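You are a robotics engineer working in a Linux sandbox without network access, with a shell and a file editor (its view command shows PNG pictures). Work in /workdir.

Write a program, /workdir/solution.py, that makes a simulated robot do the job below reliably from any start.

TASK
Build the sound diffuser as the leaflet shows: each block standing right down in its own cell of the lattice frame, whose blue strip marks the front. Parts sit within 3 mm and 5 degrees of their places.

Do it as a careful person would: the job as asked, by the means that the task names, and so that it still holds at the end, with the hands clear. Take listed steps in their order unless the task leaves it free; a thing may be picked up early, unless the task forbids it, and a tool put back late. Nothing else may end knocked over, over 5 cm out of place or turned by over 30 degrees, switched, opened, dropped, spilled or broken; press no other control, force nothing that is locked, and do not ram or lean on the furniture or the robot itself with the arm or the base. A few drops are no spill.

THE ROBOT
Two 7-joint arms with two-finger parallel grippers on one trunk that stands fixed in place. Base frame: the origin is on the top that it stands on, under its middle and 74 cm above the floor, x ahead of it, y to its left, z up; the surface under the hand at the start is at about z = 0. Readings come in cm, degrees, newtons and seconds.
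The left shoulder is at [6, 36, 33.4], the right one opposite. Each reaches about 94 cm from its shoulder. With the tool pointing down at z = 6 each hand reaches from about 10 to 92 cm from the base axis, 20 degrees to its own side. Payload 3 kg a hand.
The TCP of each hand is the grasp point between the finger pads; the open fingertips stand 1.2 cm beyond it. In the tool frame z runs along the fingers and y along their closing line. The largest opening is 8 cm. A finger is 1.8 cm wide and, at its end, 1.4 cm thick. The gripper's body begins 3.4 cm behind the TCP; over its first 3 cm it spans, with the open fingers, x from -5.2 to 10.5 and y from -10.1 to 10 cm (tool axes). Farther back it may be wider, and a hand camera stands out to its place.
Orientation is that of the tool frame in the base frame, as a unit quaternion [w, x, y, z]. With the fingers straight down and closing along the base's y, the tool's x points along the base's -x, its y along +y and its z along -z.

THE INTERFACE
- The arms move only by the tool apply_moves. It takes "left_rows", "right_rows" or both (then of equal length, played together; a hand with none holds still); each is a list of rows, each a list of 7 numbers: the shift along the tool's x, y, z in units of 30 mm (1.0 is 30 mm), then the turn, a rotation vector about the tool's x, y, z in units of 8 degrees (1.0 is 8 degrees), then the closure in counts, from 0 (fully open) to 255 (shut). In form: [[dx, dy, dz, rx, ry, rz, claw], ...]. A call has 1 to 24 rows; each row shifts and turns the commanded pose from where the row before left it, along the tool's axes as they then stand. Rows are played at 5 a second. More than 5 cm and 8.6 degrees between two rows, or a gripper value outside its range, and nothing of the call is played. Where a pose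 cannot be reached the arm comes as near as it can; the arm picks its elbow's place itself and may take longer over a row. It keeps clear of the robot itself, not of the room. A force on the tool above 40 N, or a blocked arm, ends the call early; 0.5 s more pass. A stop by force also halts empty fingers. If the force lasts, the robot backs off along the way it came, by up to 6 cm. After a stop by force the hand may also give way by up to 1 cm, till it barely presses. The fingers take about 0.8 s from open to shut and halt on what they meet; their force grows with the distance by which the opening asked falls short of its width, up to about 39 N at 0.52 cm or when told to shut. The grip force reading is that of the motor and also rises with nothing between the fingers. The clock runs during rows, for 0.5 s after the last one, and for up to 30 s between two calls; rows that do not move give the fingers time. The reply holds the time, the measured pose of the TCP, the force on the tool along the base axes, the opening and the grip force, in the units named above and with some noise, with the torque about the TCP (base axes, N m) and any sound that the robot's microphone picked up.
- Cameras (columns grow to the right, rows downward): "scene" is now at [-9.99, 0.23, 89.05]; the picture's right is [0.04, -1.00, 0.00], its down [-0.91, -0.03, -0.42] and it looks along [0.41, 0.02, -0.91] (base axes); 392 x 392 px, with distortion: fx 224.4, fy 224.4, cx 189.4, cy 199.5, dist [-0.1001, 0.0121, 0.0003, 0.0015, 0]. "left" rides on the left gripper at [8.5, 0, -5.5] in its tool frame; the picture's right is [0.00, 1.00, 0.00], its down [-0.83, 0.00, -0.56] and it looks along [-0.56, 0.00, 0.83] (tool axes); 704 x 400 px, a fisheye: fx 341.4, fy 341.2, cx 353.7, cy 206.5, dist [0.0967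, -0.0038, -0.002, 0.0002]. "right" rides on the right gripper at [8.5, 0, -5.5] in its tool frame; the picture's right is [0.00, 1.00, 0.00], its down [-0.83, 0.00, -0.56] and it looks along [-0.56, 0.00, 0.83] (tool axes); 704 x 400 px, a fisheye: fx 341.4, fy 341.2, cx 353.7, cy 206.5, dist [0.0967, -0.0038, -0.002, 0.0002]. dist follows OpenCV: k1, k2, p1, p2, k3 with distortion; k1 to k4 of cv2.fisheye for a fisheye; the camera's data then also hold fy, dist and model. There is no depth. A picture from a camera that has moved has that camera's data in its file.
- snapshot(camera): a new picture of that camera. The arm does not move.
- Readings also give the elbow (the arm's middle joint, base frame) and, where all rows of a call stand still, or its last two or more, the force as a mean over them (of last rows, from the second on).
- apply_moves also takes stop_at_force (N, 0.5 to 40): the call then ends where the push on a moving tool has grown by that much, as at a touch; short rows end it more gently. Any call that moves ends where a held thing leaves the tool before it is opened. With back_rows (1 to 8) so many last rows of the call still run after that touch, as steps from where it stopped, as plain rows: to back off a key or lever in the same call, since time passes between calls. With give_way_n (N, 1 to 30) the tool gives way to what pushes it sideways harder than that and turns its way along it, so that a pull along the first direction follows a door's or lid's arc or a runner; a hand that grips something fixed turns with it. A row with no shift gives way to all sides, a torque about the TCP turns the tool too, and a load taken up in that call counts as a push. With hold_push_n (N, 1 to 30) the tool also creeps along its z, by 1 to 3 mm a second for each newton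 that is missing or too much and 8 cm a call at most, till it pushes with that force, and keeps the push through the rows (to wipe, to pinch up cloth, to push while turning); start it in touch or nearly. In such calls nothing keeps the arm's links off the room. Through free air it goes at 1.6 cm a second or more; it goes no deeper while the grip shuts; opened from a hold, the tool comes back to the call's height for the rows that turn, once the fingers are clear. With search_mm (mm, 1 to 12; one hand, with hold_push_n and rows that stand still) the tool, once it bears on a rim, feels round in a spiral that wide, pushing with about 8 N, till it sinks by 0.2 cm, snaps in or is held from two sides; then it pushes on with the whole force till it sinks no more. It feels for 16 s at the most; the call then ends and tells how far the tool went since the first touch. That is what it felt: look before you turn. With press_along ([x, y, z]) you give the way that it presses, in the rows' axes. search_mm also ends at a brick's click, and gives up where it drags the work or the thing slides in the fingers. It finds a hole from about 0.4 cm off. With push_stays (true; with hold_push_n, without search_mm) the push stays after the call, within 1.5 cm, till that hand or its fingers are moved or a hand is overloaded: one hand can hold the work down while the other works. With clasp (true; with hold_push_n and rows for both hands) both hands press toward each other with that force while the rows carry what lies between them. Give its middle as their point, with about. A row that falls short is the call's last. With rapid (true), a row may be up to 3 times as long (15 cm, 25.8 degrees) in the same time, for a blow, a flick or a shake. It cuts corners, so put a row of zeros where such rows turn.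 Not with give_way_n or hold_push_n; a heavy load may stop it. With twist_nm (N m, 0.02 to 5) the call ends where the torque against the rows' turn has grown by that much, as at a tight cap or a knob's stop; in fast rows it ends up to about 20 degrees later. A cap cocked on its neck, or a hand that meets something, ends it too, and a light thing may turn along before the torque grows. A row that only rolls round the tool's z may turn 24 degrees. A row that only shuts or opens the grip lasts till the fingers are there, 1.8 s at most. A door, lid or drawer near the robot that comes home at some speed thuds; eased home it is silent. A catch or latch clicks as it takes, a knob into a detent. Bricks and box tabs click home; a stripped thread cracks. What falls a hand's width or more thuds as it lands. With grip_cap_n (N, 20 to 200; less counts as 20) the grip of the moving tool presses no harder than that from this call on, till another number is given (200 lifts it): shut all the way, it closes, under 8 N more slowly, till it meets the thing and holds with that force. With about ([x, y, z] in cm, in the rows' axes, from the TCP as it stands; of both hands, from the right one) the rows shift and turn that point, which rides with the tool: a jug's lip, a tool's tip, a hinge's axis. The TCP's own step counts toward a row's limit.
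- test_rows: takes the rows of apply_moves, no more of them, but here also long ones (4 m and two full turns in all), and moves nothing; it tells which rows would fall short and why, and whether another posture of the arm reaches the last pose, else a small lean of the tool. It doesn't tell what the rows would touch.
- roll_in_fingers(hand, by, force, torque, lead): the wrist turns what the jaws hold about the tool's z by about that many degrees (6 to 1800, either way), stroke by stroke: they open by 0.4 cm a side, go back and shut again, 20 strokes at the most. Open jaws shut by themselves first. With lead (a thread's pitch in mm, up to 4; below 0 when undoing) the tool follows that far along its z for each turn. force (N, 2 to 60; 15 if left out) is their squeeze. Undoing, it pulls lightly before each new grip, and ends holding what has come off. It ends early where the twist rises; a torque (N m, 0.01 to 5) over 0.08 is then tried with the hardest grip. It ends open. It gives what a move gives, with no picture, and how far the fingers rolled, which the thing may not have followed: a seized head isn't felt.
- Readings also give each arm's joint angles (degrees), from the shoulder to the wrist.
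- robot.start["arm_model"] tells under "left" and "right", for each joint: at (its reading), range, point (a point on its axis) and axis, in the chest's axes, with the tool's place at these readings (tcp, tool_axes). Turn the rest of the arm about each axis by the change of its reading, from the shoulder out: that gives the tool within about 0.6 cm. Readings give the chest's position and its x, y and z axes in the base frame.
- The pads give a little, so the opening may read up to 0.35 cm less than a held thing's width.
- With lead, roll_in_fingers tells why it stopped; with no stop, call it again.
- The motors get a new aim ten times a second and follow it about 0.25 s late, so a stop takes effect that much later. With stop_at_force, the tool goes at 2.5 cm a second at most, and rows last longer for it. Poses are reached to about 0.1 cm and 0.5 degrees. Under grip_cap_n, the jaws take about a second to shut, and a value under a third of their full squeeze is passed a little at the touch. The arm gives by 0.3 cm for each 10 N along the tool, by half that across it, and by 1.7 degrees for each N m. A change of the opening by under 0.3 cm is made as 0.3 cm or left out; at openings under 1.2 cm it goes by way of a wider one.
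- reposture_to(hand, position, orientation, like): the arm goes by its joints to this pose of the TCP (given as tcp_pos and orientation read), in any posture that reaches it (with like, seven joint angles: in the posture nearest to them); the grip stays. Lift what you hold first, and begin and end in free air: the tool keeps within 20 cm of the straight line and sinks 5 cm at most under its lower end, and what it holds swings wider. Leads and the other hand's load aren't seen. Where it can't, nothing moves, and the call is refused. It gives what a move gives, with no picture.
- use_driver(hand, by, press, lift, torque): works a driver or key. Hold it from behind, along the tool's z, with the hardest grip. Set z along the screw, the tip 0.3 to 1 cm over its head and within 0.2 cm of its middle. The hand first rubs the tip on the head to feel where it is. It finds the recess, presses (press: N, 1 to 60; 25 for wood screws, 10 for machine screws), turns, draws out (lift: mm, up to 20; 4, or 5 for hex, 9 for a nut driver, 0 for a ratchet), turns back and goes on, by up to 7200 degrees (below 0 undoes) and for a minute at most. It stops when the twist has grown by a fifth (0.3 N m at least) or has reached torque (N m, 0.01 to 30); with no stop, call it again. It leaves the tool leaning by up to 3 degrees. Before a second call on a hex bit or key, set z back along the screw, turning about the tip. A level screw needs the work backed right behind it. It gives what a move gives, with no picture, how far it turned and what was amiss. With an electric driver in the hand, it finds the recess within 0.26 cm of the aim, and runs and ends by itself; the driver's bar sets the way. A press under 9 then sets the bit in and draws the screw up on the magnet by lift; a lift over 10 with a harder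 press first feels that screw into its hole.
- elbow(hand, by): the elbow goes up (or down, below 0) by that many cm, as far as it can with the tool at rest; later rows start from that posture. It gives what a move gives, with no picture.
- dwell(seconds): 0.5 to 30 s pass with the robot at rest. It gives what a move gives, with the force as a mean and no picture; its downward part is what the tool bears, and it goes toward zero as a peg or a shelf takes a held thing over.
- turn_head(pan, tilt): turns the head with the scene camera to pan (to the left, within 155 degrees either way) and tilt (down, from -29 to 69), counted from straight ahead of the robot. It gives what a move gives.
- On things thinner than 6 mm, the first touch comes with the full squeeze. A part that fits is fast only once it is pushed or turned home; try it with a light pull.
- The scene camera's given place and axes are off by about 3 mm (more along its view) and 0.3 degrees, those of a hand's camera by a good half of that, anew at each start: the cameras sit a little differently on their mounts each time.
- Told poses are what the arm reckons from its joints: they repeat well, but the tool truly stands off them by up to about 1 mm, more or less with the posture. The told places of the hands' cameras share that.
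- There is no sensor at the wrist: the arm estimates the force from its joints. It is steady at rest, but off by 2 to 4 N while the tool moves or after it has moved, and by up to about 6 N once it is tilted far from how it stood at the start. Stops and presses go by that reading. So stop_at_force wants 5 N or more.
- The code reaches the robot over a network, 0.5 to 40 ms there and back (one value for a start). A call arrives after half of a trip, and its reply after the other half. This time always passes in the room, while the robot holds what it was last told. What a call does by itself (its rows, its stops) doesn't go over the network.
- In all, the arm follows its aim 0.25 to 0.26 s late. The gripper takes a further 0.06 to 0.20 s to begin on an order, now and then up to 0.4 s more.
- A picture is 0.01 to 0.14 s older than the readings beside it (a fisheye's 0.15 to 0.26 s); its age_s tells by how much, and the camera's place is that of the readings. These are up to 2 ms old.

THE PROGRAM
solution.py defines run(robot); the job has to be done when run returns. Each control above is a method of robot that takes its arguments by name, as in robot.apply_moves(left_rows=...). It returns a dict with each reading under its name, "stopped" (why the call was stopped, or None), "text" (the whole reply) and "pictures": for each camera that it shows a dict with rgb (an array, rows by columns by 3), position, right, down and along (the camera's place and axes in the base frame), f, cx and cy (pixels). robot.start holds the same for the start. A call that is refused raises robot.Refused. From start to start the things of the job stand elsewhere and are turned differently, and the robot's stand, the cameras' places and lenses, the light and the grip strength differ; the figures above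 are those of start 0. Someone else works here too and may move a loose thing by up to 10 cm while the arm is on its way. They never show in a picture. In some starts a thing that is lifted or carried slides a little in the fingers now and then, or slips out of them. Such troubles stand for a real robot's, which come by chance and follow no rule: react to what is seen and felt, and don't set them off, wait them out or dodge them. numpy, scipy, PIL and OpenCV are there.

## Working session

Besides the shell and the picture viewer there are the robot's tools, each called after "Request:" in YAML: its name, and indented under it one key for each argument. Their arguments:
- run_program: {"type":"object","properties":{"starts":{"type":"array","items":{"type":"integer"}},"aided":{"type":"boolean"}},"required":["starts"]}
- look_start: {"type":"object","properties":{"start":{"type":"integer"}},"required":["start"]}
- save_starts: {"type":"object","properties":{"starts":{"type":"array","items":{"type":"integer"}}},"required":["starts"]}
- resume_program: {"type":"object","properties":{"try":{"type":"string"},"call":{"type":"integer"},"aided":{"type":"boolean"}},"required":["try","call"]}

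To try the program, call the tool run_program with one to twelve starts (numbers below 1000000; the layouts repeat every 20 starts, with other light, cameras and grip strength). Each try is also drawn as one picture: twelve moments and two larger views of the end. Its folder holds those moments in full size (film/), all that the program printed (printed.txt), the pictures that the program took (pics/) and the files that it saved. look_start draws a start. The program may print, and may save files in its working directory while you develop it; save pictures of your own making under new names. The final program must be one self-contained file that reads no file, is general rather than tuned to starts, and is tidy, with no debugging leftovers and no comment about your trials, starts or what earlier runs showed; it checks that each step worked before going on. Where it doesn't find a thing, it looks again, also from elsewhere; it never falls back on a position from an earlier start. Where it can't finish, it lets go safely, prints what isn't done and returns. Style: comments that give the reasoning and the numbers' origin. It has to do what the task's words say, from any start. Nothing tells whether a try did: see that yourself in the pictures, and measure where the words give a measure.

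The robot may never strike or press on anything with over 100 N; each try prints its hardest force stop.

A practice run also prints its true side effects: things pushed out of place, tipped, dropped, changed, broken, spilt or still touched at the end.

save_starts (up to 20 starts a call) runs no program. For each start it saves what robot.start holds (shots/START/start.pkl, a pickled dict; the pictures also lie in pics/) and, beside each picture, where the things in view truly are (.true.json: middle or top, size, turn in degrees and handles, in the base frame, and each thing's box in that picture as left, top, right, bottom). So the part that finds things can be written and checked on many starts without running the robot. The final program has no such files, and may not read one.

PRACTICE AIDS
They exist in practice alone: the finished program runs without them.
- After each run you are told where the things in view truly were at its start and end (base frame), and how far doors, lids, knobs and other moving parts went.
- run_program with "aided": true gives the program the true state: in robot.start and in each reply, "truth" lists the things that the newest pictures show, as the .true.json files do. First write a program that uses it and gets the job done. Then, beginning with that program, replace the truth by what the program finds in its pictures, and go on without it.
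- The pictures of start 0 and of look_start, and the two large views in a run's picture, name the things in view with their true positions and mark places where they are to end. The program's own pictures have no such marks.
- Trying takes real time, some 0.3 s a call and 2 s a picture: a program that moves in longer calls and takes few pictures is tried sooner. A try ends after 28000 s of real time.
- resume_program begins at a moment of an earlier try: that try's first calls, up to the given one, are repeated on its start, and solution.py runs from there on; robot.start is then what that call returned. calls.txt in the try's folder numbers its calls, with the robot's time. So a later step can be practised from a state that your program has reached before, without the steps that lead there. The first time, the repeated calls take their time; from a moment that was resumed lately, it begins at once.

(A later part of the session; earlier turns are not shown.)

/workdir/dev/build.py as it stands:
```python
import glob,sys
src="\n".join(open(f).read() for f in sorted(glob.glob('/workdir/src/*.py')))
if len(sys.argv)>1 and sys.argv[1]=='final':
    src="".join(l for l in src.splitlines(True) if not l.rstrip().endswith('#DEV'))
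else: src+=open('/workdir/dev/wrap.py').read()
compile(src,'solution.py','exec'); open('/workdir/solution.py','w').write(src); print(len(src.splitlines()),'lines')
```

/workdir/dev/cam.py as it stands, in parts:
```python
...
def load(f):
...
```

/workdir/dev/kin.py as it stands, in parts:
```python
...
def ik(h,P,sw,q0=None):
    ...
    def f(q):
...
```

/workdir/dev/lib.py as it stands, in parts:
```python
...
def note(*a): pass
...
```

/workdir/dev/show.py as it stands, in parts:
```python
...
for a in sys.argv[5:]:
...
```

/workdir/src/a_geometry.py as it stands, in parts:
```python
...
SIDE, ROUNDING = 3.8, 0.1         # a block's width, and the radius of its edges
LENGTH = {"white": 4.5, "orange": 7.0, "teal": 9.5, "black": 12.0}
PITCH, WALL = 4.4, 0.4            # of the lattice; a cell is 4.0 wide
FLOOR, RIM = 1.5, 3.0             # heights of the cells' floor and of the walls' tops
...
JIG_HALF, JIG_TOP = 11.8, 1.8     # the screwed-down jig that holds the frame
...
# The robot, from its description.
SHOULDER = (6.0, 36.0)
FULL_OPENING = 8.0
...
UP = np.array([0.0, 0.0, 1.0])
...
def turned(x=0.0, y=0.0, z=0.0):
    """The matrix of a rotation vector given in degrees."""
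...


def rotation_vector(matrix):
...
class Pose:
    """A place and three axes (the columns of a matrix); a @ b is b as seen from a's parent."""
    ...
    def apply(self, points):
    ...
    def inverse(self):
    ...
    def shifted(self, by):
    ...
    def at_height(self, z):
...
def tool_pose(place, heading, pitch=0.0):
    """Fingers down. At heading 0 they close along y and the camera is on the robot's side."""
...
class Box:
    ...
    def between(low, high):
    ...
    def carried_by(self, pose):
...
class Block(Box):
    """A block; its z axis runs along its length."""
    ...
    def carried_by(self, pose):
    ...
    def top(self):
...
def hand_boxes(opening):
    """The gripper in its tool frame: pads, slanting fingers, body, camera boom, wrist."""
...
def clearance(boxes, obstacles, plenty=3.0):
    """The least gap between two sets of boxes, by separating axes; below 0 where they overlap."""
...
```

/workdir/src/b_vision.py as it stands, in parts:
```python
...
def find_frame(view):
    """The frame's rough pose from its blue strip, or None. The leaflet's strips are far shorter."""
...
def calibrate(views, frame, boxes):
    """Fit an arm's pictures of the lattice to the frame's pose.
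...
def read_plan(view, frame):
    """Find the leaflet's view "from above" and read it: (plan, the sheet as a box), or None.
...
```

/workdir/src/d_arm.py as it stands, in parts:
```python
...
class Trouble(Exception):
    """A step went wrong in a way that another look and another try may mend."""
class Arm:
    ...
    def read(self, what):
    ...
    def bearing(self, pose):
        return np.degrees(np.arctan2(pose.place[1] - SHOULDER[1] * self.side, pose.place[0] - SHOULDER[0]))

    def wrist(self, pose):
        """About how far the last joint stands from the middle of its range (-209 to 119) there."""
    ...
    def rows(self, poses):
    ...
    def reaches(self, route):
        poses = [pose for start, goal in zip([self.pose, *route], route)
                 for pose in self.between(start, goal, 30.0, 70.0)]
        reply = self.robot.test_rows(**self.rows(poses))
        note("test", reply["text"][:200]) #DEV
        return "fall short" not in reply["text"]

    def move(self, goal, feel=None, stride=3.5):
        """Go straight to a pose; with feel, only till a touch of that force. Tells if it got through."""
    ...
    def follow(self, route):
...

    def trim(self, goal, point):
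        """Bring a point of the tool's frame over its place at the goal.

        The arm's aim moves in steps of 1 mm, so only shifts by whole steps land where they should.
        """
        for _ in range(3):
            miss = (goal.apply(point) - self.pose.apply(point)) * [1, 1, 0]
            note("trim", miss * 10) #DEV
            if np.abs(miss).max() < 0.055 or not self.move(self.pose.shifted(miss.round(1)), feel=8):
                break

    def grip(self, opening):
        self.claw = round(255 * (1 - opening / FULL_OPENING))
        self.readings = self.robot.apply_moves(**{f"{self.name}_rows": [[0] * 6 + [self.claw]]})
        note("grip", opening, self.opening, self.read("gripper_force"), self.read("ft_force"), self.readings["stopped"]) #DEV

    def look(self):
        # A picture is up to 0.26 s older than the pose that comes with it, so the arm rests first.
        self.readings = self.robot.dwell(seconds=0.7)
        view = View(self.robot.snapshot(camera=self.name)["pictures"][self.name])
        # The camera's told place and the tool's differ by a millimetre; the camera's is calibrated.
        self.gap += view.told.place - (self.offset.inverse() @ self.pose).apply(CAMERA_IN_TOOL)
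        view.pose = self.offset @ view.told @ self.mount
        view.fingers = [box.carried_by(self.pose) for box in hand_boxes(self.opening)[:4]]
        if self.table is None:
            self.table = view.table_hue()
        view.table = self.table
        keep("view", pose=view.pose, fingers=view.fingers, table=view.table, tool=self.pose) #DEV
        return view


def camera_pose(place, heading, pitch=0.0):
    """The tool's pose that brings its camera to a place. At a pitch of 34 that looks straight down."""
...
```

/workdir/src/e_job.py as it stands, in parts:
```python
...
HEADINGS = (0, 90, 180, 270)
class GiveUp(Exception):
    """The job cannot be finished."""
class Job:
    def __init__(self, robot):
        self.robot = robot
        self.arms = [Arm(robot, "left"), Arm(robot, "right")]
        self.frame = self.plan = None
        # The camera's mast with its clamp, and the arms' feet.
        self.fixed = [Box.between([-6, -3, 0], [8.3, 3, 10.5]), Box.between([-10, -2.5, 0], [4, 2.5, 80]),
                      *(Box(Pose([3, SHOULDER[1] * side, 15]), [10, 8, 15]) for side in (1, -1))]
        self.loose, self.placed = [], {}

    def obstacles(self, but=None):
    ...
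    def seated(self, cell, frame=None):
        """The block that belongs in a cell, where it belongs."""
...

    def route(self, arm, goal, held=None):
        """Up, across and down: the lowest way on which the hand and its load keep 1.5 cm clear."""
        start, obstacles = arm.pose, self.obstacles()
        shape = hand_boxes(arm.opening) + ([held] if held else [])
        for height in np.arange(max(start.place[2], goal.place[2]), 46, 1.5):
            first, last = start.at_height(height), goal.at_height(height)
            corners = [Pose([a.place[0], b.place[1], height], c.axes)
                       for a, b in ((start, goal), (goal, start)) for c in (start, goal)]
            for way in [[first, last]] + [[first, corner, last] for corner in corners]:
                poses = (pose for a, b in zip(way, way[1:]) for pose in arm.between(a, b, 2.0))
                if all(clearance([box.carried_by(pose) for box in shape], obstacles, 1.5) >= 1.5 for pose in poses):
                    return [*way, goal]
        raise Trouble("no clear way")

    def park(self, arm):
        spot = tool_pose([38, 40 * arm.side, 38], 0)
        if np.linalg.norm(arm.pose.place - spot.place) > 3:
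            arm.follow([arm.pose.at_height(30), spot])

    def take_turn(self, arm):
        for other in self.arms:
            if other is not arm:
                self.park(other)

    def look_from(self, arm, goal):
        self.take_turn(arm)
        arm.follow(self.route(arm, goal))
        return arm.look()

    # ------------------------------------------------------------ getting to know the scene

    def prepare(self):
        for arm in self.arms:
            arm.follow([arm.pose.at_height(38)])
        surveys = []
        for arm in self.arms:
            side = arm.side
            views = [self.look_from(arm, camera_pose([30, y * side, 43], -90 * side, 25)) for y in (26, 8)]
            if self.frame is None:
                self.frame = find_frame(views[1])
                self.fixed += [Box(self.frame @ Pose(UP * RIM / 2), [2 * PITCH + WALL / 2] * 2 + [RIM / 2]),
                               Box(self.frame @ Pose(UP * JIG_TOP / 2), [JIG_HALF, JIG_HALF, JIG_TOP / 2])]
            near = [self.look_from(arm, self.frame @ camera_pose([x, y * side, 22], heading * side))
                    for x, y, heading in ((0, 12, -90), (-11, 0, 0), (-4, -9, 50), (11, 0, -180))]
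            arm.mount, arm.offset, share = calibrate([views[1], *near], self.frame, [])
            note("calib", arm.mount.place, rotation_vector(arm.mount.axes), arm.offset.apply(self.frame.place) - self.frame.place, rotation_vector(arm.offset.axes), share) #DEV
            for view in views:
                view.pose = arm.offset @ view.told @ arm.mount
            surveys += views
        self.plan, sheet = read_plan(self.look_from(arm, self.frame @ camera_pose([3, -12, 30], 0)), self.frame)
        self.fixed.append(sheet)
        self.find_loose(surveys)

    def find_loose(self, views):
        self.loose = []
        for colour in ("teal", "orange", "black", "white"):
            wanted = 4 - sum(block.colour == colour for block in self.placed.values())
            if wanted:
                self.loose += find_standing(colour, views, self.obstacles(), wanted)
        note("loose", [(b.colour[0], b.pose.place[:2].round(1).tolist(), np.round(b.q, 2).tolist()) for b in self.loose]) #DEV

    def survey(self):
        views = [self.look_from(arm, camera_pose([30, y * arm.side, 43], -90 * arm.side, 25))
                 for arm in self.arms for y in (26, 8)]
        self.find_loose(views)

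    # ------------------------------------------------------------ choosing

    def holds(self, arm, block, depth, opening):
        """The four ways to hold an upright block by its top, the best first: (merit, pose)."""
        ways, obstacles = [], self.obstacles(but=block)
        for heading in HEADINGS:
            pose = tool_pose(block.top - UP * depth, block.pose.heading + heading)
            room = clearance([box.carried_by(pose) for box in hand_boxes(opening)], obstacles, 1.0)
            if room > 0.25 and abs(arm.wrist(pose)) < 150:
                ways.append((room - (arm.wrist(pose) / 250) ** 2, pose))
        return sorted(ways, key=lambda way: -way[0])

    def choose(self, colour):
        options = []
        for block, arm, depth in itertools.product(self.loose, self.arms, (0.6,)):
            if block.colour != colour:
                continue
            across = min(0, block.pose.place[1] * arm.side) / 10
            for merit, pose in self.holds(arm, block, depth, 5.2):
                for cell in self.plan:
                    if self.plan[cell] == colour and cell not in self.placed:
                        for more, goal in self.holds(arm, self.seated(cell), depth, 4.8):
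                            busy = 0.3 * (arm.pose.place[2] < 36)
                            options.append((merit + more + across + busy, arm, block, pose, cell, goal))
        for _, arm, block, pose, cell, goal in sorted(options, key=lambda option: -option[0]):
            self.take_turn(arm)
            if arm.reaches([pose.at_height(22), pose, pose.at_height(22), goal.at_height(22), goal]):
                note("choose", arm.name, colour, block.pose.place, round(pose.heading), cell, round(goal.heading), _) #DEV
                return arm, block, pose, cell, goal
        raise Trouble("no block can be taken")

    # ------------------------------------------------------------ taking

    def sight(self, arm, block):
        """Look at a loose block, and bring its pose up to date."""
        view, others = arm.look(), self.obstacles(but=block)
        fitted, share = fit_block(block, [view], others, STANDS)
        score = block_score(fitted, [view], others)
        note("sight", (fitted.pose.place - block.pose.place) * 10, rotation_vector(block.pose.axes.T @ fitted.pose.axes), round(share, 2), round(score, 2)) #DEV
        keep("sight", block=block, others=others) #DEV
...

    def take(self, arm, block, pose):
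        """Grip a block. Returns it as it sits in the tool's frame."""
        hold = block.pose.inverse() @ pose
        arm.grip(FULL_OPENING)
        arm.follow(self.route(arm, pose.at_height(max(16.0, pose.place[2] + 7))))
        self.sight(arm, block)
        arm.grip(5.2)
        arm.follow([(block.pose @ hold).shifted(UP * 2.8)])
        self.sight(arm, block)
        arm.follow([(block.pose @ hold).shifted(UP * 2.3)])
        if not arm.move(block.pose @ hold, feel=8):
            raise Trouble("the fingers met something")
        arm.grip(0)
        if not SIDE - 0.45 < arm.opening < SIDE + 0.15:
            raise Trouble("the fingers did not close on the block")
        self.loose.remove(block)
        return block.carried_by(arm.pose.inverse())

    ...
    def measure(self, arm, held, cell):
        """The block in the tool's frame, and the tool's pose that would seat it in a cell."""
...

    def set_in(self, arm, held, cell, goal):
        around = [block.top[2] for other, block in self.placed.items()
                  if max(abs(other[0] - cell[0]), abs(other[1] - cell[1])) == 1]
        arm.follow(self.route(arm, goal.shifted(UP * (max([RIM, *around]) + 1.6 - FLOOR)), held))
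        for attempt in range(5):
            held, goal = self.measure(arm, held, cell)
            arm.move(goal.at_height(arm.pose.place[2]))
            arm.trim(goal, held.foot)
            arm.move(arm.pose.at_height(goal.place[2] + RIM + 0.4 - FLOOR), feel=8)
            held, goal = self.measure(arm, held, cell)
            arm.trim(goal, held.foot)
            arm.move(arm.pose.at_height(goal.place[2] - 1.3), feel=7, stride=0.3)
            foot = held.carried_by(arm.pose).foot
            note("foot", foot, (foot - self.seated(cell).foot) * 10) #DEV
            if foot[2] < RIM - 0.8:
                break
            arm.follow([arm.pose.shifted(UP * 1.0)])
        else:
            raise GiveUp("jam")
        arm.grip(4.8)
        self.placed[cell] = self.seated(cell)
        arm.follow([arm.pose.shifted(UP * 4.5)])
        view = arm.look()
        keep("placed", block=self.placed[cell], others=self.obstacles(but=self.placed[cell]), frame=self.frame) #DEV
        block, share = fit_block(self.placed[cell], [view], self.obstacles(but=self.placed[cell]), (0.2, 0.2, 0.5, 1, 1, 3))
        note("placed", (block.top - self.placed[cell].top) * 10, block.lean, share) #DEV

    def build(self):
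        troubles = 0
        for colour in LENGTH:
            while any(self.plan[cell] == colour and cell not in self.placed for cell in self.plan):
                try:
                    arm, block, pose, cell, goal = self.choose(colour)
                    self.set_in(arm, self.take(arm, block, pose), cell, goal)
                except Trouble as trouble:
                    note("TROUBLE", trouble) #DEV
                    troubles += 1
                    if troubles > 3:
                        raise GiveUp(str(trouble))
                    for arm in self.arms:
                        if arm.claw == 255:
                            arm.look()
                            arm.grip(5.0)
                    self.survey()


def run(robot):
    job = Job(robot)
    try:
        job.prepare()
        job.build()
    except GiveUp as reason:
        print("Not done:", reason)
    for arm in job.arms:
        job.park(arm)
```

Request:
run_program:
  starts: [30]

```text
start 30: the program ran to its end; ended at 41 s after 444 calls; force stops 0; side effects: none; picture: runs/012_start30/film.png
truly, at the start (base frame, cm): white block middle [22.2, 28.6, 2.3], turned -106.0 degrees; white block middle [14.9, 16.6, 2.3], turned -73.0 degrees; white block middle [21.0, -13.9, 2.3], turned -89.0 degrees; white block middle [11.9, -17.2, 2.3], turned -106.0 degrees; orange block middle [29.7, 24.5, 3.5], turned -100.0 degrees; orange block middle [26.0, 18.4, 3.5], turned -83.0 degrees; orange block middle [28.7, -13.0, 3.5], turned -89.0 degrees; orange block middle [27.9, -19.3, 3.5], turned -80.0 degrees; teal block middle [36.3, 24.7, 4.8], turned -96.0 degrees; teal block middle [34.3, 18.1, 4.8], turned -92.0 degrees; teal block middle [34.9, -13.3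, 4.8], turned -80.0 degrees; teal block middle [35.0, -23.2, 4.8], turned -89.0 degrees; black block middle [42.5, 27.9, 6.0], turned -72.0 degrees; black block middle [40.4, 18.7, 6.0], turned -76.0 degrees; black block middle [42.9, -12.9, 6.0], turned 32.0 degrees; black block middle [45.9, -22.2, 6.0], turned -116.0 degrees
truly, at the end (base frame, cm): white block middle [22.2, 28.6, 2.3], turned -106.0 degrees; white block middle [14.9, 16.6, 2.3], turned -73.0 degrees; white block middle [21.0, -13.9, 2.3], turned -89.0 degrees; white block middle [11.9, -17.2, 2.3], turned -106.0 degrees; orange block middle [29.7, 24.5, 3.5], turned -100.0 degrees; orange block middle [26.0, 18.4, 3.5], turned -83.0 degrees; orange block middle [28.7, -13.0, 3.5], turned -89.0 degrees; orange block middle [27.9, -19.3, 3.5], turned -80.0 degrees; teal block middle [36.3, 24.7, 4.8], turned -96.0 degrees; teal block middle [34.3, 18.1, 4.8], turned -92.0 degrees; teal block middle [34.9, -13.3, 4.8], turned -80.0 degrees; teal block middle [35.0, -23.2, 4.8], turned -89.0 degrees; black block middle [42.5, 27.9, 6.0], turned -72.0 degrees; black block middle [40.4, 18.7, 6.0], turned -76.0 degrees; black block middle [42.9, -12.9, 6.0], turned 32.0 degrees; black block middle [45.9, -22.2, 6.0], turned -116.0 degrees
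cpu 4 robot 41 calls 12 troubles 0
```

```bash
cd /workdir; grep "rep\|REF" runs/012_start30/notes.txt | head -4; python3 - <<'E'
import pickle,collections,numpy as np
o=pickle.load(open('runs/012_start30/reach.pkl','rb')); print(len(o))
D=collections.defaultdict(lambda:collections.defaultdict(str))
def code(t): return '+' if 'every' in t else 'b' if 'body' in t else 'a' if 'other arm' in t else 'j' if 'joint' in t else '?'
for (b,arm,k,h),(w,t) in sorted(o.items(),key=lambda kv:kv[1][0]*(1 if kv[0][1]=='left' else -1)):
    D[b][k]+=code(t)
    if k==0: D[b]['w']+=' %d'%(w*(1 if arm=='left' else -1))
for b,d in sorted(D.items(),key=lambda kv:np.hypot(kv[0][2]-6,abs(kv[0][3])-36)):
    print('%2d %s(%4.1f,%5.1f) d%2.0f %-4s %-4s %-4s'%(b[0],b[1],b[2],b[3],np.hypot(b[2]-6,abs(b[3])-36),d[0],d[1],d[2]),d['w'])
E
```

```text
  3    5.0 rep left [41.3, -37.5, -66.3, 118.9, -34.4, 80.1, -13.1] [-1.51, 52.61, 60.51] [44.04 68.04 40.  ]
  4    7.7 rep right [41.4, -37.5, -66.2, 118.9, -34.4, 80.3, -13.1] [-1.5, -52.6, 60.5] [ 44.05 -67.93  40.02]
  5   10.5 rep left [47.2, -6.8, -2.1, 125.4, -0.4, 61.3, -44.6] [9.2, 32.91, 65.81] [42.03 -0.05 33.95]
  6   14.5 rep left [47.2, -6.9, -2.1, 125.4, -0.4, 61.3, -44.6] [9.2, 33.02, 65.78] [42.06 -0.01 33.98]
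432
 7 w(13.9,-22.4) d16 aba  aaa  a+a   -90 0 90
 8 w(19.4,-27.0) d16 a+a  aaa  a+a   -87 3 93
12 w(19.7,-26.7) d17 a+a  aba  a+a   -84 6 96
13 w(17.7, 24.2) d17 a+a  abb  b+a   -85 5 95
16 w(18.8, 25.4) d17 b+bb bbab a+ba  -130 -40 50 140
 0 w(14.8,-21.9) d17 bb+b babb ab+b  -141 -51 39 129
14 w(18.3,-24.8) d17 bbbb babb b+bb  -143 -53 37 127
 6 w(19.1,-25.1) d17 b+b  ab+  b+a   -69 21 111
 9 w(17.0, 22.9) d17 b+b  b+b  b+b   -67 23 113
 0 w( 2.2, 18.7) d18 aa+  baa  abb   -100 -10 80
10 w(22.2, 28.6) d18 b+ba b+ab a+ba  -133 -43 47 137
19 o(14.5,-20.3) d18 bb+b bb+b bb+b  -142 -52 38 128
 2 w(19.2,-23.9) d18 b+b  b++  ++b   -70 20 110
 1 w(21.6,-27.1) d18 b+bb b+ab b+ba  -132 -42 48 138
 6 w(23.8,-32.5) d18 abb  abb  +ba   -80 10 100
 0 w(12.1, 18.9) d18 +++  +ba  a++   -109 -19 71
 4 w(21.3, 26.2) d18 b+b  b+b  b+b   -100 -10 80
15 w(18.0,-21.8) d19 b+b  b+b  b+b   -116 -26 64
18 w(21.5,-24.9) d19 b+b  b+b  b+b   -119 -29 61
 0 o(22.0, 25.2) d19 +++  +++  +++   -66 24 114
11 w(23.2,-26.4) d20 +++  b++  +++   -78 12 102
10 w(11.9,-17.2) d20 b+b  b+b  b+b   -67 23 113
17 w(23.5, 26.5) d20 +++  b++  ++b   -99 -9 81
 2 w(20.4, 21.7) d20 +++  b++  +++   -69 21 111
19 w(13.7, 16.9) d21 b+++ +b++ b++b  -146 -56 34 124
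 5 w(24.9,-27.5) d21 +++b ++b+ b++b  -140 -50 40 130
 3 w(12.7, 16.1) d21 +++  +++  +++   -86 4 94
10 w(14.9, 16.6) d21 +++  +++  +++   -72 18 108
14 w(17.2,-17.8) d21 ++++ ++++ ++++  -129 -39 51 141
 4 w(20.3, 19.4) d22 +++  +++  +++   -63 27 117
 1 w(25.1, 24.3) d22 +++  +++  +++   -67 23 113
 8 w(23.5, 21.9) d22 ++++ ++++ ++++  -138 -48 42 132
 0 o(22.5,-20.4) d23 +++  +++  +++   -65 25 115
 3 w(19.6,-17.8) d23 +++  +++  +++   -70 20 110
 1 w(20.9,-18.7) d23 ++++ ++++ ++++  -140 -50 40 130
19 o(27.5, 28.2) d23 ++++ ++++ ++++  -121 -31 59 149
14 w(14.1, 14.6) d23 ++++ ++++ ++++  -142 -52 38 128
11 w(18.5, 16.7) d23 +++  +++  +++   -71 19 109
 9 w(15.4, 15.0) d23 +++  +++  +++   -63 27 117
 5 w(25.1, 23.1) d23 ++++ ++++ ++++  -148 -58 32 122
16 o(26.4, 25.1) d23 +++  +++  +++   -73 17 107
16 w(21.4,-18.7) d23 +++  +++  +++   -63 27 117
11 w(19.3,-16.7) d23 ++++ ++++ ++++  -135 -45 45 135
```

```bash
cd /workdir
python3 - <<'E'
import sys; sys.argv=['x']
__name__='k'; exec(open('/workdir/dev/kin.py').read())
for h,s in (('left',1),('right',-1)):
    q,c=ik(h,camera_pose([30,8*s,43],-90*s,25),0); print(q.round())
E
python3 - <<'E'
s=open('/workdir/src/d_arm.py').read()
s=s.replace('''    def trim(self''','''    def repose(self, goal, like):
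        """Go by the joints to a pose, in the posture nearest to some joint angles."""
        if np.abs(np.subtract(self.read("joint angles"), like)).max() < 8:
            return
        # Such a move may sink 5 cm under its lower end, and has to pass over the leaflets.
        if self.pose.place[2] < 32:
            self.follow([self.pose.at_height(33)])
        x, y, z, w = map(float, Rotation.from_matrix(goal.axes).as_quat())
        self.readings = self.robot.reposture_to(hand=self.name, position=goal.place.tolist(),
                                                orientation=[w, x, y, z], like=like)
        note("repose", self.name, self.read("joint angles"), self.readings["stopped"]) #DEV

    def park(self):
        """Out to the side, with the shoulder's narrow face toward the work."""
        self.repose(tool_pose([44, 68 * self.side, 40], 0), [43, -40, -67, 119, -37, 82, -11])

    def get_ready(self):
        """Elbow up, and the camera looking down on the middle of the table."""
        self.repose(camera_pose([30, 8 * self.side, 43], -90 * self.side, 25), [61, -9, 0, 128, -13, 82, -32])

    def strain(self, pose):
        """From 0 for an easy pose to 1 and more for one that is hardly to be reached."""
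        # The wrist's middle lies 21 cm behind the TCP and 8.8 cm off the tool's axis. The arm can
        # hold it 20 to 72 cm from the shoulder.
        across = (np.array([SHOULDER[0], SHOULDER[1] * self.side, SHOULDER[2]]) - pose.place) @ pose.axes
        stretch = np.hypot(np.hypot(*across[:2]) - 8.8, across[2] + 21)
        return max(0, (24 - stretch) / 4, (stretch - 64) / 8) + (self.wrist(pose) / 170) ** 4

    def trim(self''')
s=s.replace("SHOULDER[1] * self.side, pose.place[0] - SHOULDER[0]","SHOULDER[1] * self.side, pose.place[0] - SHOULDER[0]")
s=s.replace("for pose in self.between(start, goal, 30.0, 70.0)]","for pose in self.between(start, goal, 25.0, 60.0)]")
s=s.replace("self.robot.test_rows(**self.rows(poses))","self.robot.test_rows(**self.rows(poses[:24]))")
open('/workdir/src/d_arm.py','w').write(s)
s=open('/workdir/src/a_geometry.py').read()
s=s.replace("SHOULDER = (6.0, 36.0)","SHOULDER = (6.0, 36.0, 33.4)")
open('/workdir/src/a_geometry.py','w').write(s)

s=open('/workdir/src/e_job.py').read()
old=s[s.index("    def park(self, arm):"):s.index("    def find_loose")]
new='''    def take_turn(self, arm):
        """Only one arm is over the table at a time."""
        if arm is not self.arm:
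            self.arm.park()
            self.arm = arm
        arm.get_ready()

    def look_from(self, goal):
        self.arm.follow(self.route(self.arm.pose, goal))
        return self.arm.look()

    # ------------------------------------------------------------ getting to know the scene

    def overlook(self, arm):
        self.take_turn(arm)
        return [arm.look(), self.look_from(camera_pose([30, 26 * arm.side, 43], -90 * arm.side, 25))]

    def prepare(self):
        for arm in self.arms:
            arm.follow([arm.pose.at_height(36)])
        surveys = []
        for arm in self.arms:
            side = arm.side
            views = self.overlook(arm)
            if self.frame is None:
                self.frame = find_frame(views[0])
                self.fixed += [Box(self.frame @ Pose(UP * RIM / 2), [2 * PITCH + WALL / 2] * 2 + [RIM / 2]),
                               Box(self.frame @ Pose(UP * JIG_TOP / 2), [JIG_HALF, JIG_HALF, JIG_TOP / 2])]
            near = [self.look_from(self.frame @ camera_pose([x, y * side, 22], heading * side))
                    for x, y, heading in ((11, 0, -180), (0, 12, -90), (-11, 0, 0), (-6, -9, 30))]
            arm.mount, arm.offset, share = calibrate([views[0], *near], self.frame, [])
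            note("calib", arm.mount.place, rotation_vector(arm.mount.axes), arm.offset.apply(self.frame.place) - self.frame.place, rotation_vector(arm.offset.axes), share) #DEV
            for view in views:
                view.pose = arm.offset @ view.told @ arm.mount
            surveys += views
        self.plan, sheet = read_plan(self.look_from(self.frame @ camera_pose([3, -12, 30], 0)), self.frame)
        self.fixed.append(sheet)
        self.find_loose(surveys)

'''
s=s.replace(old,new)
s=s.replace("        self.frame = self.plan = None\n","        self.arm = self.arms[1]           # the one at work\n        self.frame = self.plan = None\n")
s=s.replace('''    def route(self, arm, goal, held=None):''','''    def route(self, start, goal, held=None):''').replace('''        start, obstacles = arm.pose, self.obstacles()
        shape = hand_boxes(arm.opening) + ([held] if held else [])''','''        obstacles = self.obstacles()
        shape = hand_boxes(SIDE) + [held] if held else hand_boxes(FULL_OPENING)''').replace("for pose in arm.between(a, b, 2.0))","for pose in self.arm.between(a, b, 2.0))")
s=s.replace('''                    return [*way, goal]
        raise Trouble("no clear way")''','''                    return [*way, goal]
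        raise Trouble("no clear way")''')
old=s[s.index("    def survey(self):"):s.index("    # ------------------------------------------------------------ taking")]
new='''    def survey(self):
        self.find_loose([view for arm in sorted(self.arms, key=lambda arm: arm is not self.arm)
                         for view in self.overlook(arm)])

    # ------------------------------------------------------------ choosing

    def room(self, pose, opening, but=None):
        return clearance([box.carried_by(pose) for box in hand_boxes(opening)], self.obstacles(but), 1.0)

    def settings(self, arm, held):
        """The ways to seat a held block in a free cell of its colour, the best first: (merit, cell, pose)."""
        ways = []
        for cell, heading in itertools.product(self.plan, HEADINGS):
            if self.plan[cell] == held.colour and cell not in self.placed:
                pose = self.seated(cell).pose @ Pose(axes=turned(z=heading)) @ held.pose.inverse()
                room, strain = self.room(pose, 4.8), arm.strain(pose.at_height(12))
                if room > 0.25 and strain < 1.1:
                    ways.append((room - strain, cell, pose))
        return sorted(ways, key=lambda way: -way[0])

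    def choose(self, colour):
        """The block of a colour that is easiest to take now, and the tool's pose for it."""
        options = []
        for arm, pitch, depth in itertools.product(self.arms, (0, -12, 12, -24, 24), (0.6, 0.2)):
            hold = tool_pose(UP * (LENGTH[colour] / 2 - depth), 0, pitch)
            settings = self.settings(arm, Block(colour, hold.inverse()))
            for block, heading in itertools.product(self.loose, HEADINGS):
                if block.colour == colour and settings:
                    pose = block.pose @ Pose(axes=turned(z=heading)) @ hold
                    room, strain = self.room(pose, 5.2, block), arm.strain(pose.at_height(12))
                    if room > 0.25 and strain < 1.1:
                        merit = room - strain - abs(pitch) / 30 + depth + min(settings[0][0] - 0.6, 0)
                        options.append((merit, arm, block, pose))
        # Among options of about the same merit, the arm at work comes first.
        options.sort(key=lambda option: (-(option[0] // 0.4), option[1] is not self.arm, -option[0]))
        for merit, arm, block, pose in options:
            self.take_turn(arm)
            hover = pose.at_height(max(16.0, pose.place[2] + 7))
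            way = self.route(arm.pose, hover)
            if arm.reaches([*way, pose, hover]):
                note("choose", arm.name, colour, block.pose.place, round(pose.heading), "tilt", np.degrees(np.arccos(-pose.axes[2, 2])), "depth", block.top[2] - pose.place[2], "merit", merit) #DEV
                return block, pose, way
        raise Trouble("no block can be taken")

'''
s=s.replace(old,new)
s=s.replace('''    def take(self, arm, block, pose):''','''    def take(self, arm, block, pose, way):''').replace('''        arm.follow(self.route(arm, pose.at_height(max(16.0, pose.place[2] + 7))))''','''        arm.follow(way)''')
old=s[s.index("    def set_in("):s.index("        for attempt in range(5):")]
new='''    def carry(self, arm, held):
        for _ in range(2):
            for _, cell, goal in self.settings(arm, held):
                around = [block.top[2] for other, block in self.placed.items()
                          if max(abs(other[0] - cell[0]), abs(other[1] - cell[1])) == 1]
                way = self.route(arm.pose, goal.shifted(UP * (max([RIM, *around]) + 1.6 - FLOOR)), held)
                if arm.reaches([*way, goal]):
                    note("carry", cell, round(goal.heading), "height", way[0].place[2], len(way), "merit", _) #DEV
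                    arm.follow(way)
                    return cell
            arm.get_ready()
        raise GiveUp("no cell is in reach")

    def set_in(self, arm, held, cell):
'''
s=s.replace(old,new)
s=s.replace('''                    arm, block, pose, cell, goal = self.choose(colour)
                    self.set_in(arm, self.take(arm, block, pose), cell, goal)''','''                    choice = self.choose(colour)
                    held = self.take(self.arm, *choice)
                    self.set_in(self.arm, held, self.carry(self.arm, held))''')
s=s.replace('''    for arm in job.arms:
        job.park(arm)''','''    job.arm.park()''')
open('/workdir/src/e_job.py','w').write(s)
E
python3 dev/build.py
```

```text
[ 60. -11.   0. 127. -12.  86. -27.]
[ 60. -11.  -0. 127. -12.  86. -27.]
998 lines
```

```bash
cd /workdir && sed -i 's/\[61, -9, 0, 128, -13, 82, -32\]/[60, -11, 0, 127, -12, 86, -27]/' src/d_arm.py && python3 dev/build.py
```

```text
998 lines
```

Request:
run_program:
  starts: [30]
  aided: true

```text
start 30: the program ran to its end; ended at 337 s after 283 calls; force stops 0; side effects: df orange1 is still touched; picture: runs/013_start30/film.png
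truly, at the start (base frame, cm): white block middle [22.2, 28.6, 2.3], turned -106.0 degrees; white block middle [14.9, 16.6, 2.3], turned -73.0 degrees; white block middle [21.0, -13.9, 2.3], turned -89.0 degrees; white block middle [11.9, -17.2, 2.3], turned -106.0 degrees; orange block middle [29.7, 24.5, 3.5], turned -100.0 degrees; orange block middle [26.0, 18.4, 3.5], turned -83.0 degrees; orange block middle [28.7, -13.0, 3.5], turned -89.0 degrees; orange block middle [27.9, -19.3, 3.5], turned -80.0 degrees; teal block middle [36.3, 24.7, 4.8], turned -96.0 degrees; teal block middle [34.3, 18.1, 4.8], turned -92.0 degrees; teal block middle [34.9, -13.3, 4.8], turned -80.0 degrees; teal block middle [35.0, -23.2, 4.8], turned -89.0 degrees; black block middle [42.5, 27.9, 6.0], turned -72.0 degrees; black block middle [40.4, 18.7, 6.0], turned -76.0 degrees; black block middle [42.9, -12.9, 6.0], turned 32.0 degrees; black block middle [45.9, -22.2, 6.0], turned -116.0 degrees
truly, at the end (base frame, cm): white block middle [36.6, 4.7, 3.8], turned -180.0 degrees; white block middle [27.8, 9.1, 3.8], turned 180.0 degrees; white block middle [23.4, 0.3, 3.8], turned 0.0 degrees; white block middle [32.3, -4.1, 3.8], turned -90.0 degrees; orange block middle [29.7, 24.5, 3.5], turned -100.0 degrees; orange block middle [43.8, -68.0, 37.2], turned 90.0 degrees; orange block middle [28.7, -13.0, 3.5], turned -89.0 degrees; orange block middle [27.9, -19.3, 3.5], turned -80.0 degrees; teal block middle [36.3, 24.7, 4.8], turned -96.0 degrees; teal block middle [34.3, 18.1, 4.8], turned -92.0 degrees; teal block middle [34.9, -13.3, 4.8], turned -80.0 degrees; teal block middle [35.0, -23.2, 4.8], turned -89.0 degrees; black block middle [42.5, 27.9, 6.0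], turned -72.0 degrees; black block middle [40.4, 18.7, 6.0], turned -76.0 degrees; black block middle [42.9, -12.9, 6.0], turned 32.0 degrees; black block middle [45.9, -22.2, 6.0], turned -116.0 degrees
Not done: jam
cpu 34 robot 336 calls 283 troubles 0
```

```bash
cd /workdir; grep -v " move \| test every\| grip \| loose \| repose " runs/013_start30/notes.txt | cut -c1-170 | head -70
```

```text
 26   37.8 calib [-0.11  0.03  0.36] [ 0.11 -0.08  0.17] [0.08 0.04 0.03] [-0.02  0.08  0.24] 0.96
 51   71.4 calib [0.05 0.19 0.2 ] [0.1  0.18 0.07] [-0.05 -0.1   0.06] [-0.    0.02  0.08] 0.99
 59   98.4 choose right white [22.18 28.62  2.25] 165 tilt 0.03 depth 0.60 merit 1.60
 64  105.5 sight [ 0.08 -0.1  -0.21] [-0.   -0.07  0.01] 0.95 0.04
 68  108.9 sight [ 0.18 -0.07  0.83] [ 0.15  0.1  -1.14] 0.81 0.00
 72  112.7 carry (0, 1) 90 height 12.98 4 merit 1.00
 78  120.7 measure held [-0.06 -0.05  1.58] chg [-0.05 -0.45 -0.46] [0.26 0.09 0.04] 0.98 0.02 frame [-0.12 -0.03  0.28] [ 0.    0.01 -0.13]
 79  121.7 trim [-0.44  0.21 -0.  ]
 82  124.0 measure held [-0.08 -0.05  1.6 ] chg [-0.25 -0.03  0.18] [-0.19  0.03 -0.25] 0.91 0.04 frame [-0.04  0.08  0.17] [ 0.01  0.   -0.01]
 82  124.0 trim [ 0.65  0.02 -0.  ]
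 83  124.8 trim [-0.45  0.02 -0.  ]
 84  127.1 foot [36.7   4.7   1.61] [ 0.3  -0.05  1.15]
 88  130.2 placed [ 0.12  0.57 -0.81] 0.58 0.88
 91  133.9 choose right white [14.89 16.57  2.26] -163 tilt 0.04 depth 0.60 merit 1.57
 96  142.1 sight [ 0.06 -0.44 -0.23] [ 0.04 -0.03 -0.41] 0.88 0.49
100  145.8 sight [-0.4   0.18  0.6 ] [0.01 0.11 0.07] 0.83 0.00
104  149.9 carry (2, 0) 90 height 8.49 4 merit 1.00
110  157.4 measure held [-0.04 -0.05  1.55] chg [-0.43  0.13 -0.89] [-0.25  0.11  0.07] 0.93 0.02 frame [-0.12 -0.   -0.17] [-0.   -0.   -0.06]
111  158.3 trim [-0.12 -0.43 -0.  ]
114  160.7 measure held [-0.05 -0.05  1.55] chg [-0.07  0.   -0.  ] [-0.01  0.02  0.19] 0.92 0.01 frame [-0.27  0.15 -0.15] [-0.   -0.   -0.01]
114  160.7 trim [ 0.07  0.04 -0.  ]
115  162.9 foot [27.87  9.15  1.6 ] [0.06 0.51 0.97]
119  166.1 placed [-0.06  0.67 -0.38] 0.90 0.96
123  174.0 choose left white [ 11.94 -17.28   2.23] -105 tilt 0.08 depth 0.60 merit 1.60
128  180.1 sight [ 0.71 -1.27 -0.58] [ 0.04  0.11 -0.07] 0.94 0.66
132  183.7 sight [-0.41 -0.85  0.95] [-0.05  0.34 -0.02] 0.95 0.05
136  187.8 carry (1, 3) -90 height 12.95 3 merit 1.00
141  193.2 measure held [ 0.1  -0.    1.45] chg [ 0.97  0.43 -1.51] [ 0.04 -0.81  0.07] 0.95 0.09 frame [-0.33 -0.22  0.06] [-0.    0.   -0.02]
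142  194.1 trim [-0.29 -0.99 -0.  ]
143  194.9 trim [-0.2   0.81 -0.  ]
144  195.6 trim [-0.54 -0.54 -0.  ]
147  197.9 measure held [ 0.06 -0.02  1.45] chg [-0.39 -0.14  0.08] [ 0.4  -0.09  0.32] 0.91 0.08 frame [-0.41 -0.27 -0.08] [ 0.    0.   -0.03]
147  197.9 trim [-0.1   0.28 -0.  ]
148  200.3 foot [32.33 -4.23  1.64] [ 0.39 -1.31  1.42]
152  203.5 placed [ 0.29 -0.97 -0.6 ] 0.53 0.96
155  207.1 choose left white [ 21.06 -13.94   2.25] -178 tilt 0.06 depth 0.60 merit 1.51
160  214.8 sight [ 0.15 -0.56 -0.14] [-0.02 -0.07 -0.16] 0.81 0.49
164  218.6 sight [-0.11  0.2   0.77] [-0.12 -0.26 -0.07] 0.88 0.11
168  222.1 carry (3, 2) -90 height 8.39 3 merit 1.00
173  228.2 measure held [-0.12 -0.07  1.62] chg [-1.07 -0.67  0.83] [-0.13 -0.61  0.12] 0.95 0.17 frame [-0.31 -0.02 -0.04] [-0.   -0.    0.08]
174  229.1 trim [-0.33 -0.38 -0.  ]
177  231.3 measure held [-0.11 -0.06  1.62] chg [0.11 0.07 0.05] [0.12 0.05 0.12] 1.00 0.17 frame [-0.3   0.34  0.05] [-0.   -0.    0.01]
177  231.3 trim [-0.26  0.04 -0.  ]
178  233.1 foot [23.51  0.18  2.67] [ 0.26 -1.11 11.7 ]
181  235.1 measure held [-0.12 -0.05  1.62] chg [-0.1   0.09 -0.03] [-0.06 -0.01  0.08] 1.00 0.19 frame [-0.32  0.47 -0.07] [-0.   -0.    0.05]
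182  235.9 trim [-0.17  0.36 -0.  ]
185  237.9 measure held [-0.12 -0.06  1.62] chg [-0.02 -0.01 -0.03] [-0.   -0.04 -0.01] 1.00 0.18 frame [-0.32  0.34 -0.04] [-0.   -0.    0.05]
185  237.9 trim [-0.16  0.36 -0.  ]
186  239.7 foot [23.44  0.2   2.7 ] [-0.44 -0.88 11.97]
189  241.7 measure held [-0.11 -0.05  1.62] chg [ 0.07  0.02 -0.03] [ 0.   -0.01  0.07] 0.90 0.19 frame [-0.39  0.26 -0.17] [-0.   -0.    0.04]
190  242.6 trim [-0.25  0.13 -0.  ]
193  244.6 measure held [-0.12 -0.05  1.62] chg [-0.09 -0.    0.06] [-0.01  0.01 -0.02] 1.00 0.17 frame [-0.24  0.51 -0.11] [-0.   -0.    0.05]
193  244.6 trim [-0.4   0.65 -0.  ]
194  245.5 trim [-0.29 -0.55 -0.  ]
195  247.1 foot [23.57  0.24  2.7 ] [ 0.88 -0.5  12.03]
198  249.0 measure held [-0.11 -0.05  1.61] chg [ 0.09  0.   -0.13] [ 0.09 -0.07 -0.01] 0.90 0.16 frame [-0.23 -0.15 -0.1 ] [-0.   -0.    0.07]
199  250.0 trim [-0.68 -0.01 -0.  ]
200  250.8 trim [ 0.32  0.69 -0.  ]
201  251.5 trim [ 0.22 -0.21 -0.  ]
204  253.5 measure held [-0.13 -0.05  1.6 ] chg [-0.15 -0.01 -0.08] [ 0.08 -0.05 -0.2 ] 1.00 0.16 frame [-0.44  0.18 -0.09] [-0.   -0.    0.06]
204  253.5 trim [ 0.28 -0.52 -0.  ]
205  256.1 foot [23.42  0.15  1.49] [-0.58 -1.34 -0.14]
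209  259.3 placed [-0.1  -0.83 -0.51] 0.69 1.00
213  268.4 choose right orange [26.07 18.4   3.57] -174 tilt 0.16 depth 0.60 merit 1.51
218  276.1 sight [-1.08 -0.65 -0.59] [ 0.02 -0.06  0.4 ] 0.81 0.82
222  279.8 sight [-0.59 -0.08 -0.05] [-0.1  -0.14 -0.07] 0.97 0.84
226  283.8 carry (3, 0) -180 height 13.96 3 merit 0.98
231  288.9 measure held [ 0.1  -0.04  2.78] chg [ 0.7  -0.12 -0.81] [-0.09 -0.12 -0.16] 1.00 0.82 frame [-0.08  0.21  0.01] [-0.    0.   -0.04]
232  289.8 trim [-0.25 -0.61 -0.  ]
233  290.5 trim [-0.35  0.59 -0.  ]
```

```bash
cd /workdir && awk '($1>=172 && $1<=186) || ($1>=231&&$1<=247)' runs/013_start30/notes.txt | cut -c1-150;  python3 dev/show.py 013_start30 /tmp/m.png 2 1 177 181 231 237
```

```text
173  228.2 measure held [-0.12 -0.07  1.62] chg [-1.07 -0.67  0.83] [-0.13 -0.61  0.12] 0.95 0.17 frame [-0.31 -0.02 -0.04] [-0.   -0.    0.08]
174  229.1 move left [23.52  0.37  8.37] -90 err [ 0.52  0.31 -0.  ] [0.12 0.29 0.31] [-2.7, 0.8, -1.4] 3.74 None
174  229.1 trim [-0.33 -0.38 -0.  ]
175  230.1 move left [23.58  0.4   7.27] -89 err [-0.31  0.2   0.72] [-0.08 -0.08 -0.  ] [-0.1, 0.5, -0.2] 3.74 None
177  231.3 measure held [-0.11 -0.06  1.62] chg [0.11 0.07 0.05] [0.12 0.05 0.12] 1.00 0.17 frame [-0.3   0.34  0.05] [-0.   -0.    0.01]
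177  231.3 trim [-0.26  0.04 -0.  ]
178  233.1 move left [23.56  0.4   4.08] -89 err [ 0.19 -1.3  24.65] [-0.16 -0.16 -0.32] [-2.1, 0.3, -0.5] 3.74 stopped in row 5 (left hand): the forc
178  233.1 foot [23.51  0.18  2.67] [ 0.26 -1.11 11.7 ]
179  233.8 move left [23.58  0.27  7.54] -90 err [-0.19  1.3  -0.3 ] [0.08 0.08 0.16] [-0.7, 1.0, 0.0] 3.74 None
181  235.1 measure held [-0.12 -0.05  1.62] chg [-0.1   0.09 -0.03] [-0.06 -0.01  0.08] 1.00 0.19 frame [-0.32  0.47 -0.07] [-0.   -0.    0.05]
182  235.9 move left [23.5   0.42  7.49] -90 err [ 0.3  -0.35  0.  ] [-0.01  0.2  -0.03] [-0.7, 0.9, 0.0] 3.74 None
182  235.9 trim [-0.17  0.36 -0.  ]
183  236.7 move left [23.53  0.39  7.27] -90 err [0.1  0.1  0.11] [0. 0. 0.] [-1.4, 2.4, -0.7] 3.74 None
185  237.9 measure held [-0.12 -0.06  1.62] chg [-0.02 -0.01 -0.03] [-0.   -0.04 -0.01] 1.00 0.18 frame [-0.32  0.34 -0.04] [-0.   -0.    0.05]
185  237.9 trim [-0.16  0.36 -0.  ]
186  239.7 move left [23.53  0.38  4.07] -90 err [-0.41 -0.8  25.01] [ 0.   -0.16 -0.  ] [-1.6, 2.0, -0.3] 3.74 stopped in row 5 (left hand): the forc
186  239.7 foot [23.44  0.2   2.7 ] [-0.44 -0.88 11.97]
231  288.9 measure held [ 0.1  -0.04  2.78] chg [ 0.7  -0.12 -0.81] [-0.09 -0.12 -0.16] 1.00 0.82 frame [-0.08  0.21  0.01] [-0.    0.   -0.04]
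232  289.8 move right [23.36  9.07 13.98] -180 err [-0.2  0.2 -0.1] [ 0.38 -0.41 -0.19] [2.2, 1.5, -0.1] 3.74 None
232  289.8 trim [-0.25 -0.61 -0.  ]
233  290.5 move right [23.34  8.99 13.97] 180 err [ 0.1 -0.2 -0.3] [0. 0. 0.] [2.3, 1.8, -0.2] 3.74 None
233  290.5 trim [-0.35  0.59 -0.  ]
234  291.3 move right [23.35  9.07 13.94] 180 err [ 0.2  0.2 -0.2] [ 0.    0.   -0.11] [2.0, 1.3, -0.6] 3.74 None
234  291.3 trim [-0.55 -0.61 -0.  ]
235  292.0 move right [23.27  8.99 13.92] 180 err [-0.3 -0.1  0.8] [-0.    0.11  0.11] [2.7, 0.8, -1.0] 3.74 None
236  294.3 move right [23.24  8.98  9.68] 180 err [ 0.28  0.4  -0.65] [ 0.    0.   -0.11] [1.7, 2.9, 2.3] 3.74 None
238  295.6 measure held [ 0.02 -0.06  2.83] chg [-0.78 -0.2   0.43] [ 0.77 -0.48  0.57] 0.95 0.80 frame [-0.2   0.06 -0.05] [ 0.   -0.    0.03]
238  295.6 trim [ 1.51 -1.01 -0.  ]
239  296.5 move right [23.46  8.94  9.65] 180 err [ 0.1 -0.4 -0. ] [ 0.    0.   -0.11] [1.2, 2.7, 1.9] 3.74 None
239  296.5 trim [-0.59  0.38 -0.  ]
240  297.2 move right [23.37  8.9   9.65] 180 err [-0.2  0.2 -0.4] [-0.   -0.    0.11] [1.6, 2.2, 1.4] 3.74 None
240  297.2 trim [ 0.61  0.19 -0.  ]
241  298.0 move right [23.45  8.92  9.61] 180 err [ 0.3 -0.3  1.1] [0. 0. 0.] [1.6, 2.3, 1.3] 3.74 None
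242  299.3 move right [23.48  8.89  6.52] 180 err [-0.2  0.7 26.7] [-0.   -0.11 -0.  ] [1.3, 1.7, 2.2] 3.74 stopped in row 4 (right hand): the force o
242  299.3 foot [23.5   9.11  2.87] [ 0.38  0.24 13.66]
243  300.1 move right [23.46  8.96 10.19] 180 err [ 0.2 -0.3 -0.3] [0. 0. 0.] [3.0, 1.1, -0.6] 3.74 None
245  301.3 measure held [ 0.02 -0.07  2.8 ] chg [ 0.01 -0.05 -0.26] [-0.03  0.02  0.27] 1.00 0.80 frame [-0.01  0.06 -0.08] [-0.   -0.   -0.09]
246  302.3 move right [23.43  9.07 10.14] -179 err [-0.93 -0.11 -0.4 ] [ 0.09  0.17 -0.07] [2.4, 0.6, 0.4] 3.74 None
246  302.3 trim [ 1.11  0.01 -0.  ]
247  303.1 move right [23.43  9.06 10.1 ] -179 err [ 0.8 -0.4  0.1] [0. 0. 0.] [2.7, 0.4, 0.3] 3.74 None
247  303.1 trim [-0.69  0.41 -0.  ]
```

View /tmp/m.png

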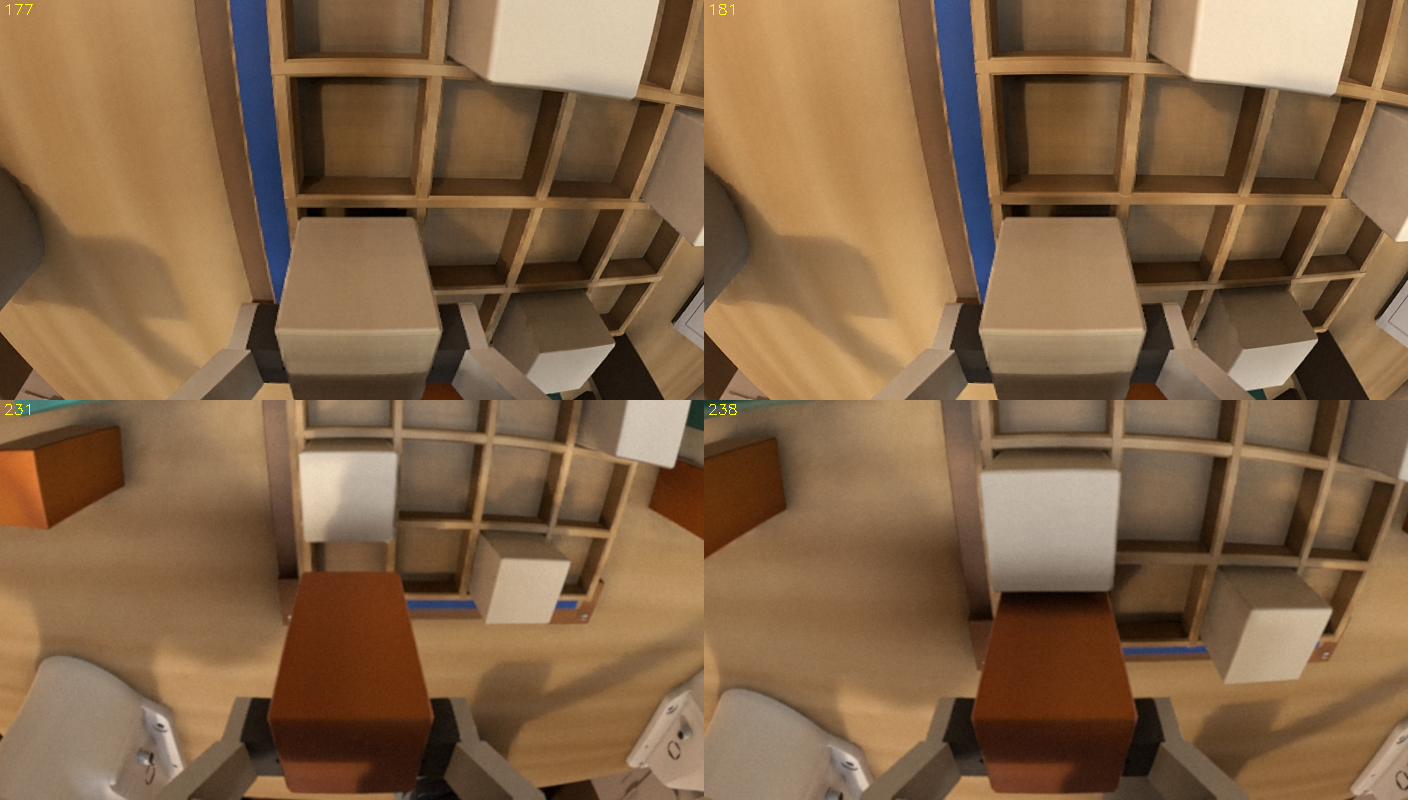

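```bash
cd /workdir && python3 - <<'E'
s=open('src/d_arm.py').read()
old=s[s.index("        for _ in range(3):\n            miss"):s.index("    def grip(self")]
new='''        for _ in range(3):
            self.rest()
            miss = (goal.apply(point) - self.pose.apply(point)) * [1, 1, 0]
            note("trim", miss * 10) #DEV
            if np.abs(miss).max() < 0.058 or not self.move(self.pose.shifted(miss.round(1)), feel=8):
                break

    def rest(self):
        self.readings = self.robot.dwell(seconds=0.6)

    def feel_in(self):
        """Press down gently, and feel round in a small spiral till what is held sinks in."""
        self.readings = self.robot.apply_moves(**self.rows([self.pose] * 2), hold_push_n=8, search_mm=3,
                                               press_along=(-UP @ self.pose.axes).tolist())
        note("feel_in", self.readings["stopped"], self.readings["text"].split("\\n")[17:], self.read("ft_force")) #DEV

'''
s=s.replace(old,new).replace("        self.readings = self.robot.dwell(seconds=0.7)\n","        self.rest()\n")
open('src/d_arm.py','w').write(s)
s=open('src/e_job.py').read()
old=s[s.index("            held, goal = self.measure(arm, held, cell)\n            arm.trim(goal, held.foot)\n"):s.index("            if foot[2] < RIM - 0.8")]
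new='''            ang = np.random.rand() * 6.28; goal = goal.shifted(np.array([np.cos(ang), np.sin(ang), 0]) * 0.17) #DEV
            arm.trim(goal, held.foot)
            arm.move(arm.pose.at_height(goal.place[2] - 1.3), feel=7, stride=0.3)
            foot = held.carried_by(arm.pose).foot
            note("foot", foot, (foot - self.seated(cell).foot) * 10) #DEV
            if foot[2] > FLOOR + 0.5:
                arm.feel_in()
                foot = held.carried_by(arm.pose).foot
                note("foot", foot, (foot - self.seated(cell).foot) * 10) #DEV
                self.measure(arm, held, cell) #DEV
'''
s=s.replace(old,new)
open('src/e_job.py','w').write(s)
E
python3 dev/build.py
```

```text
1013 lines
```

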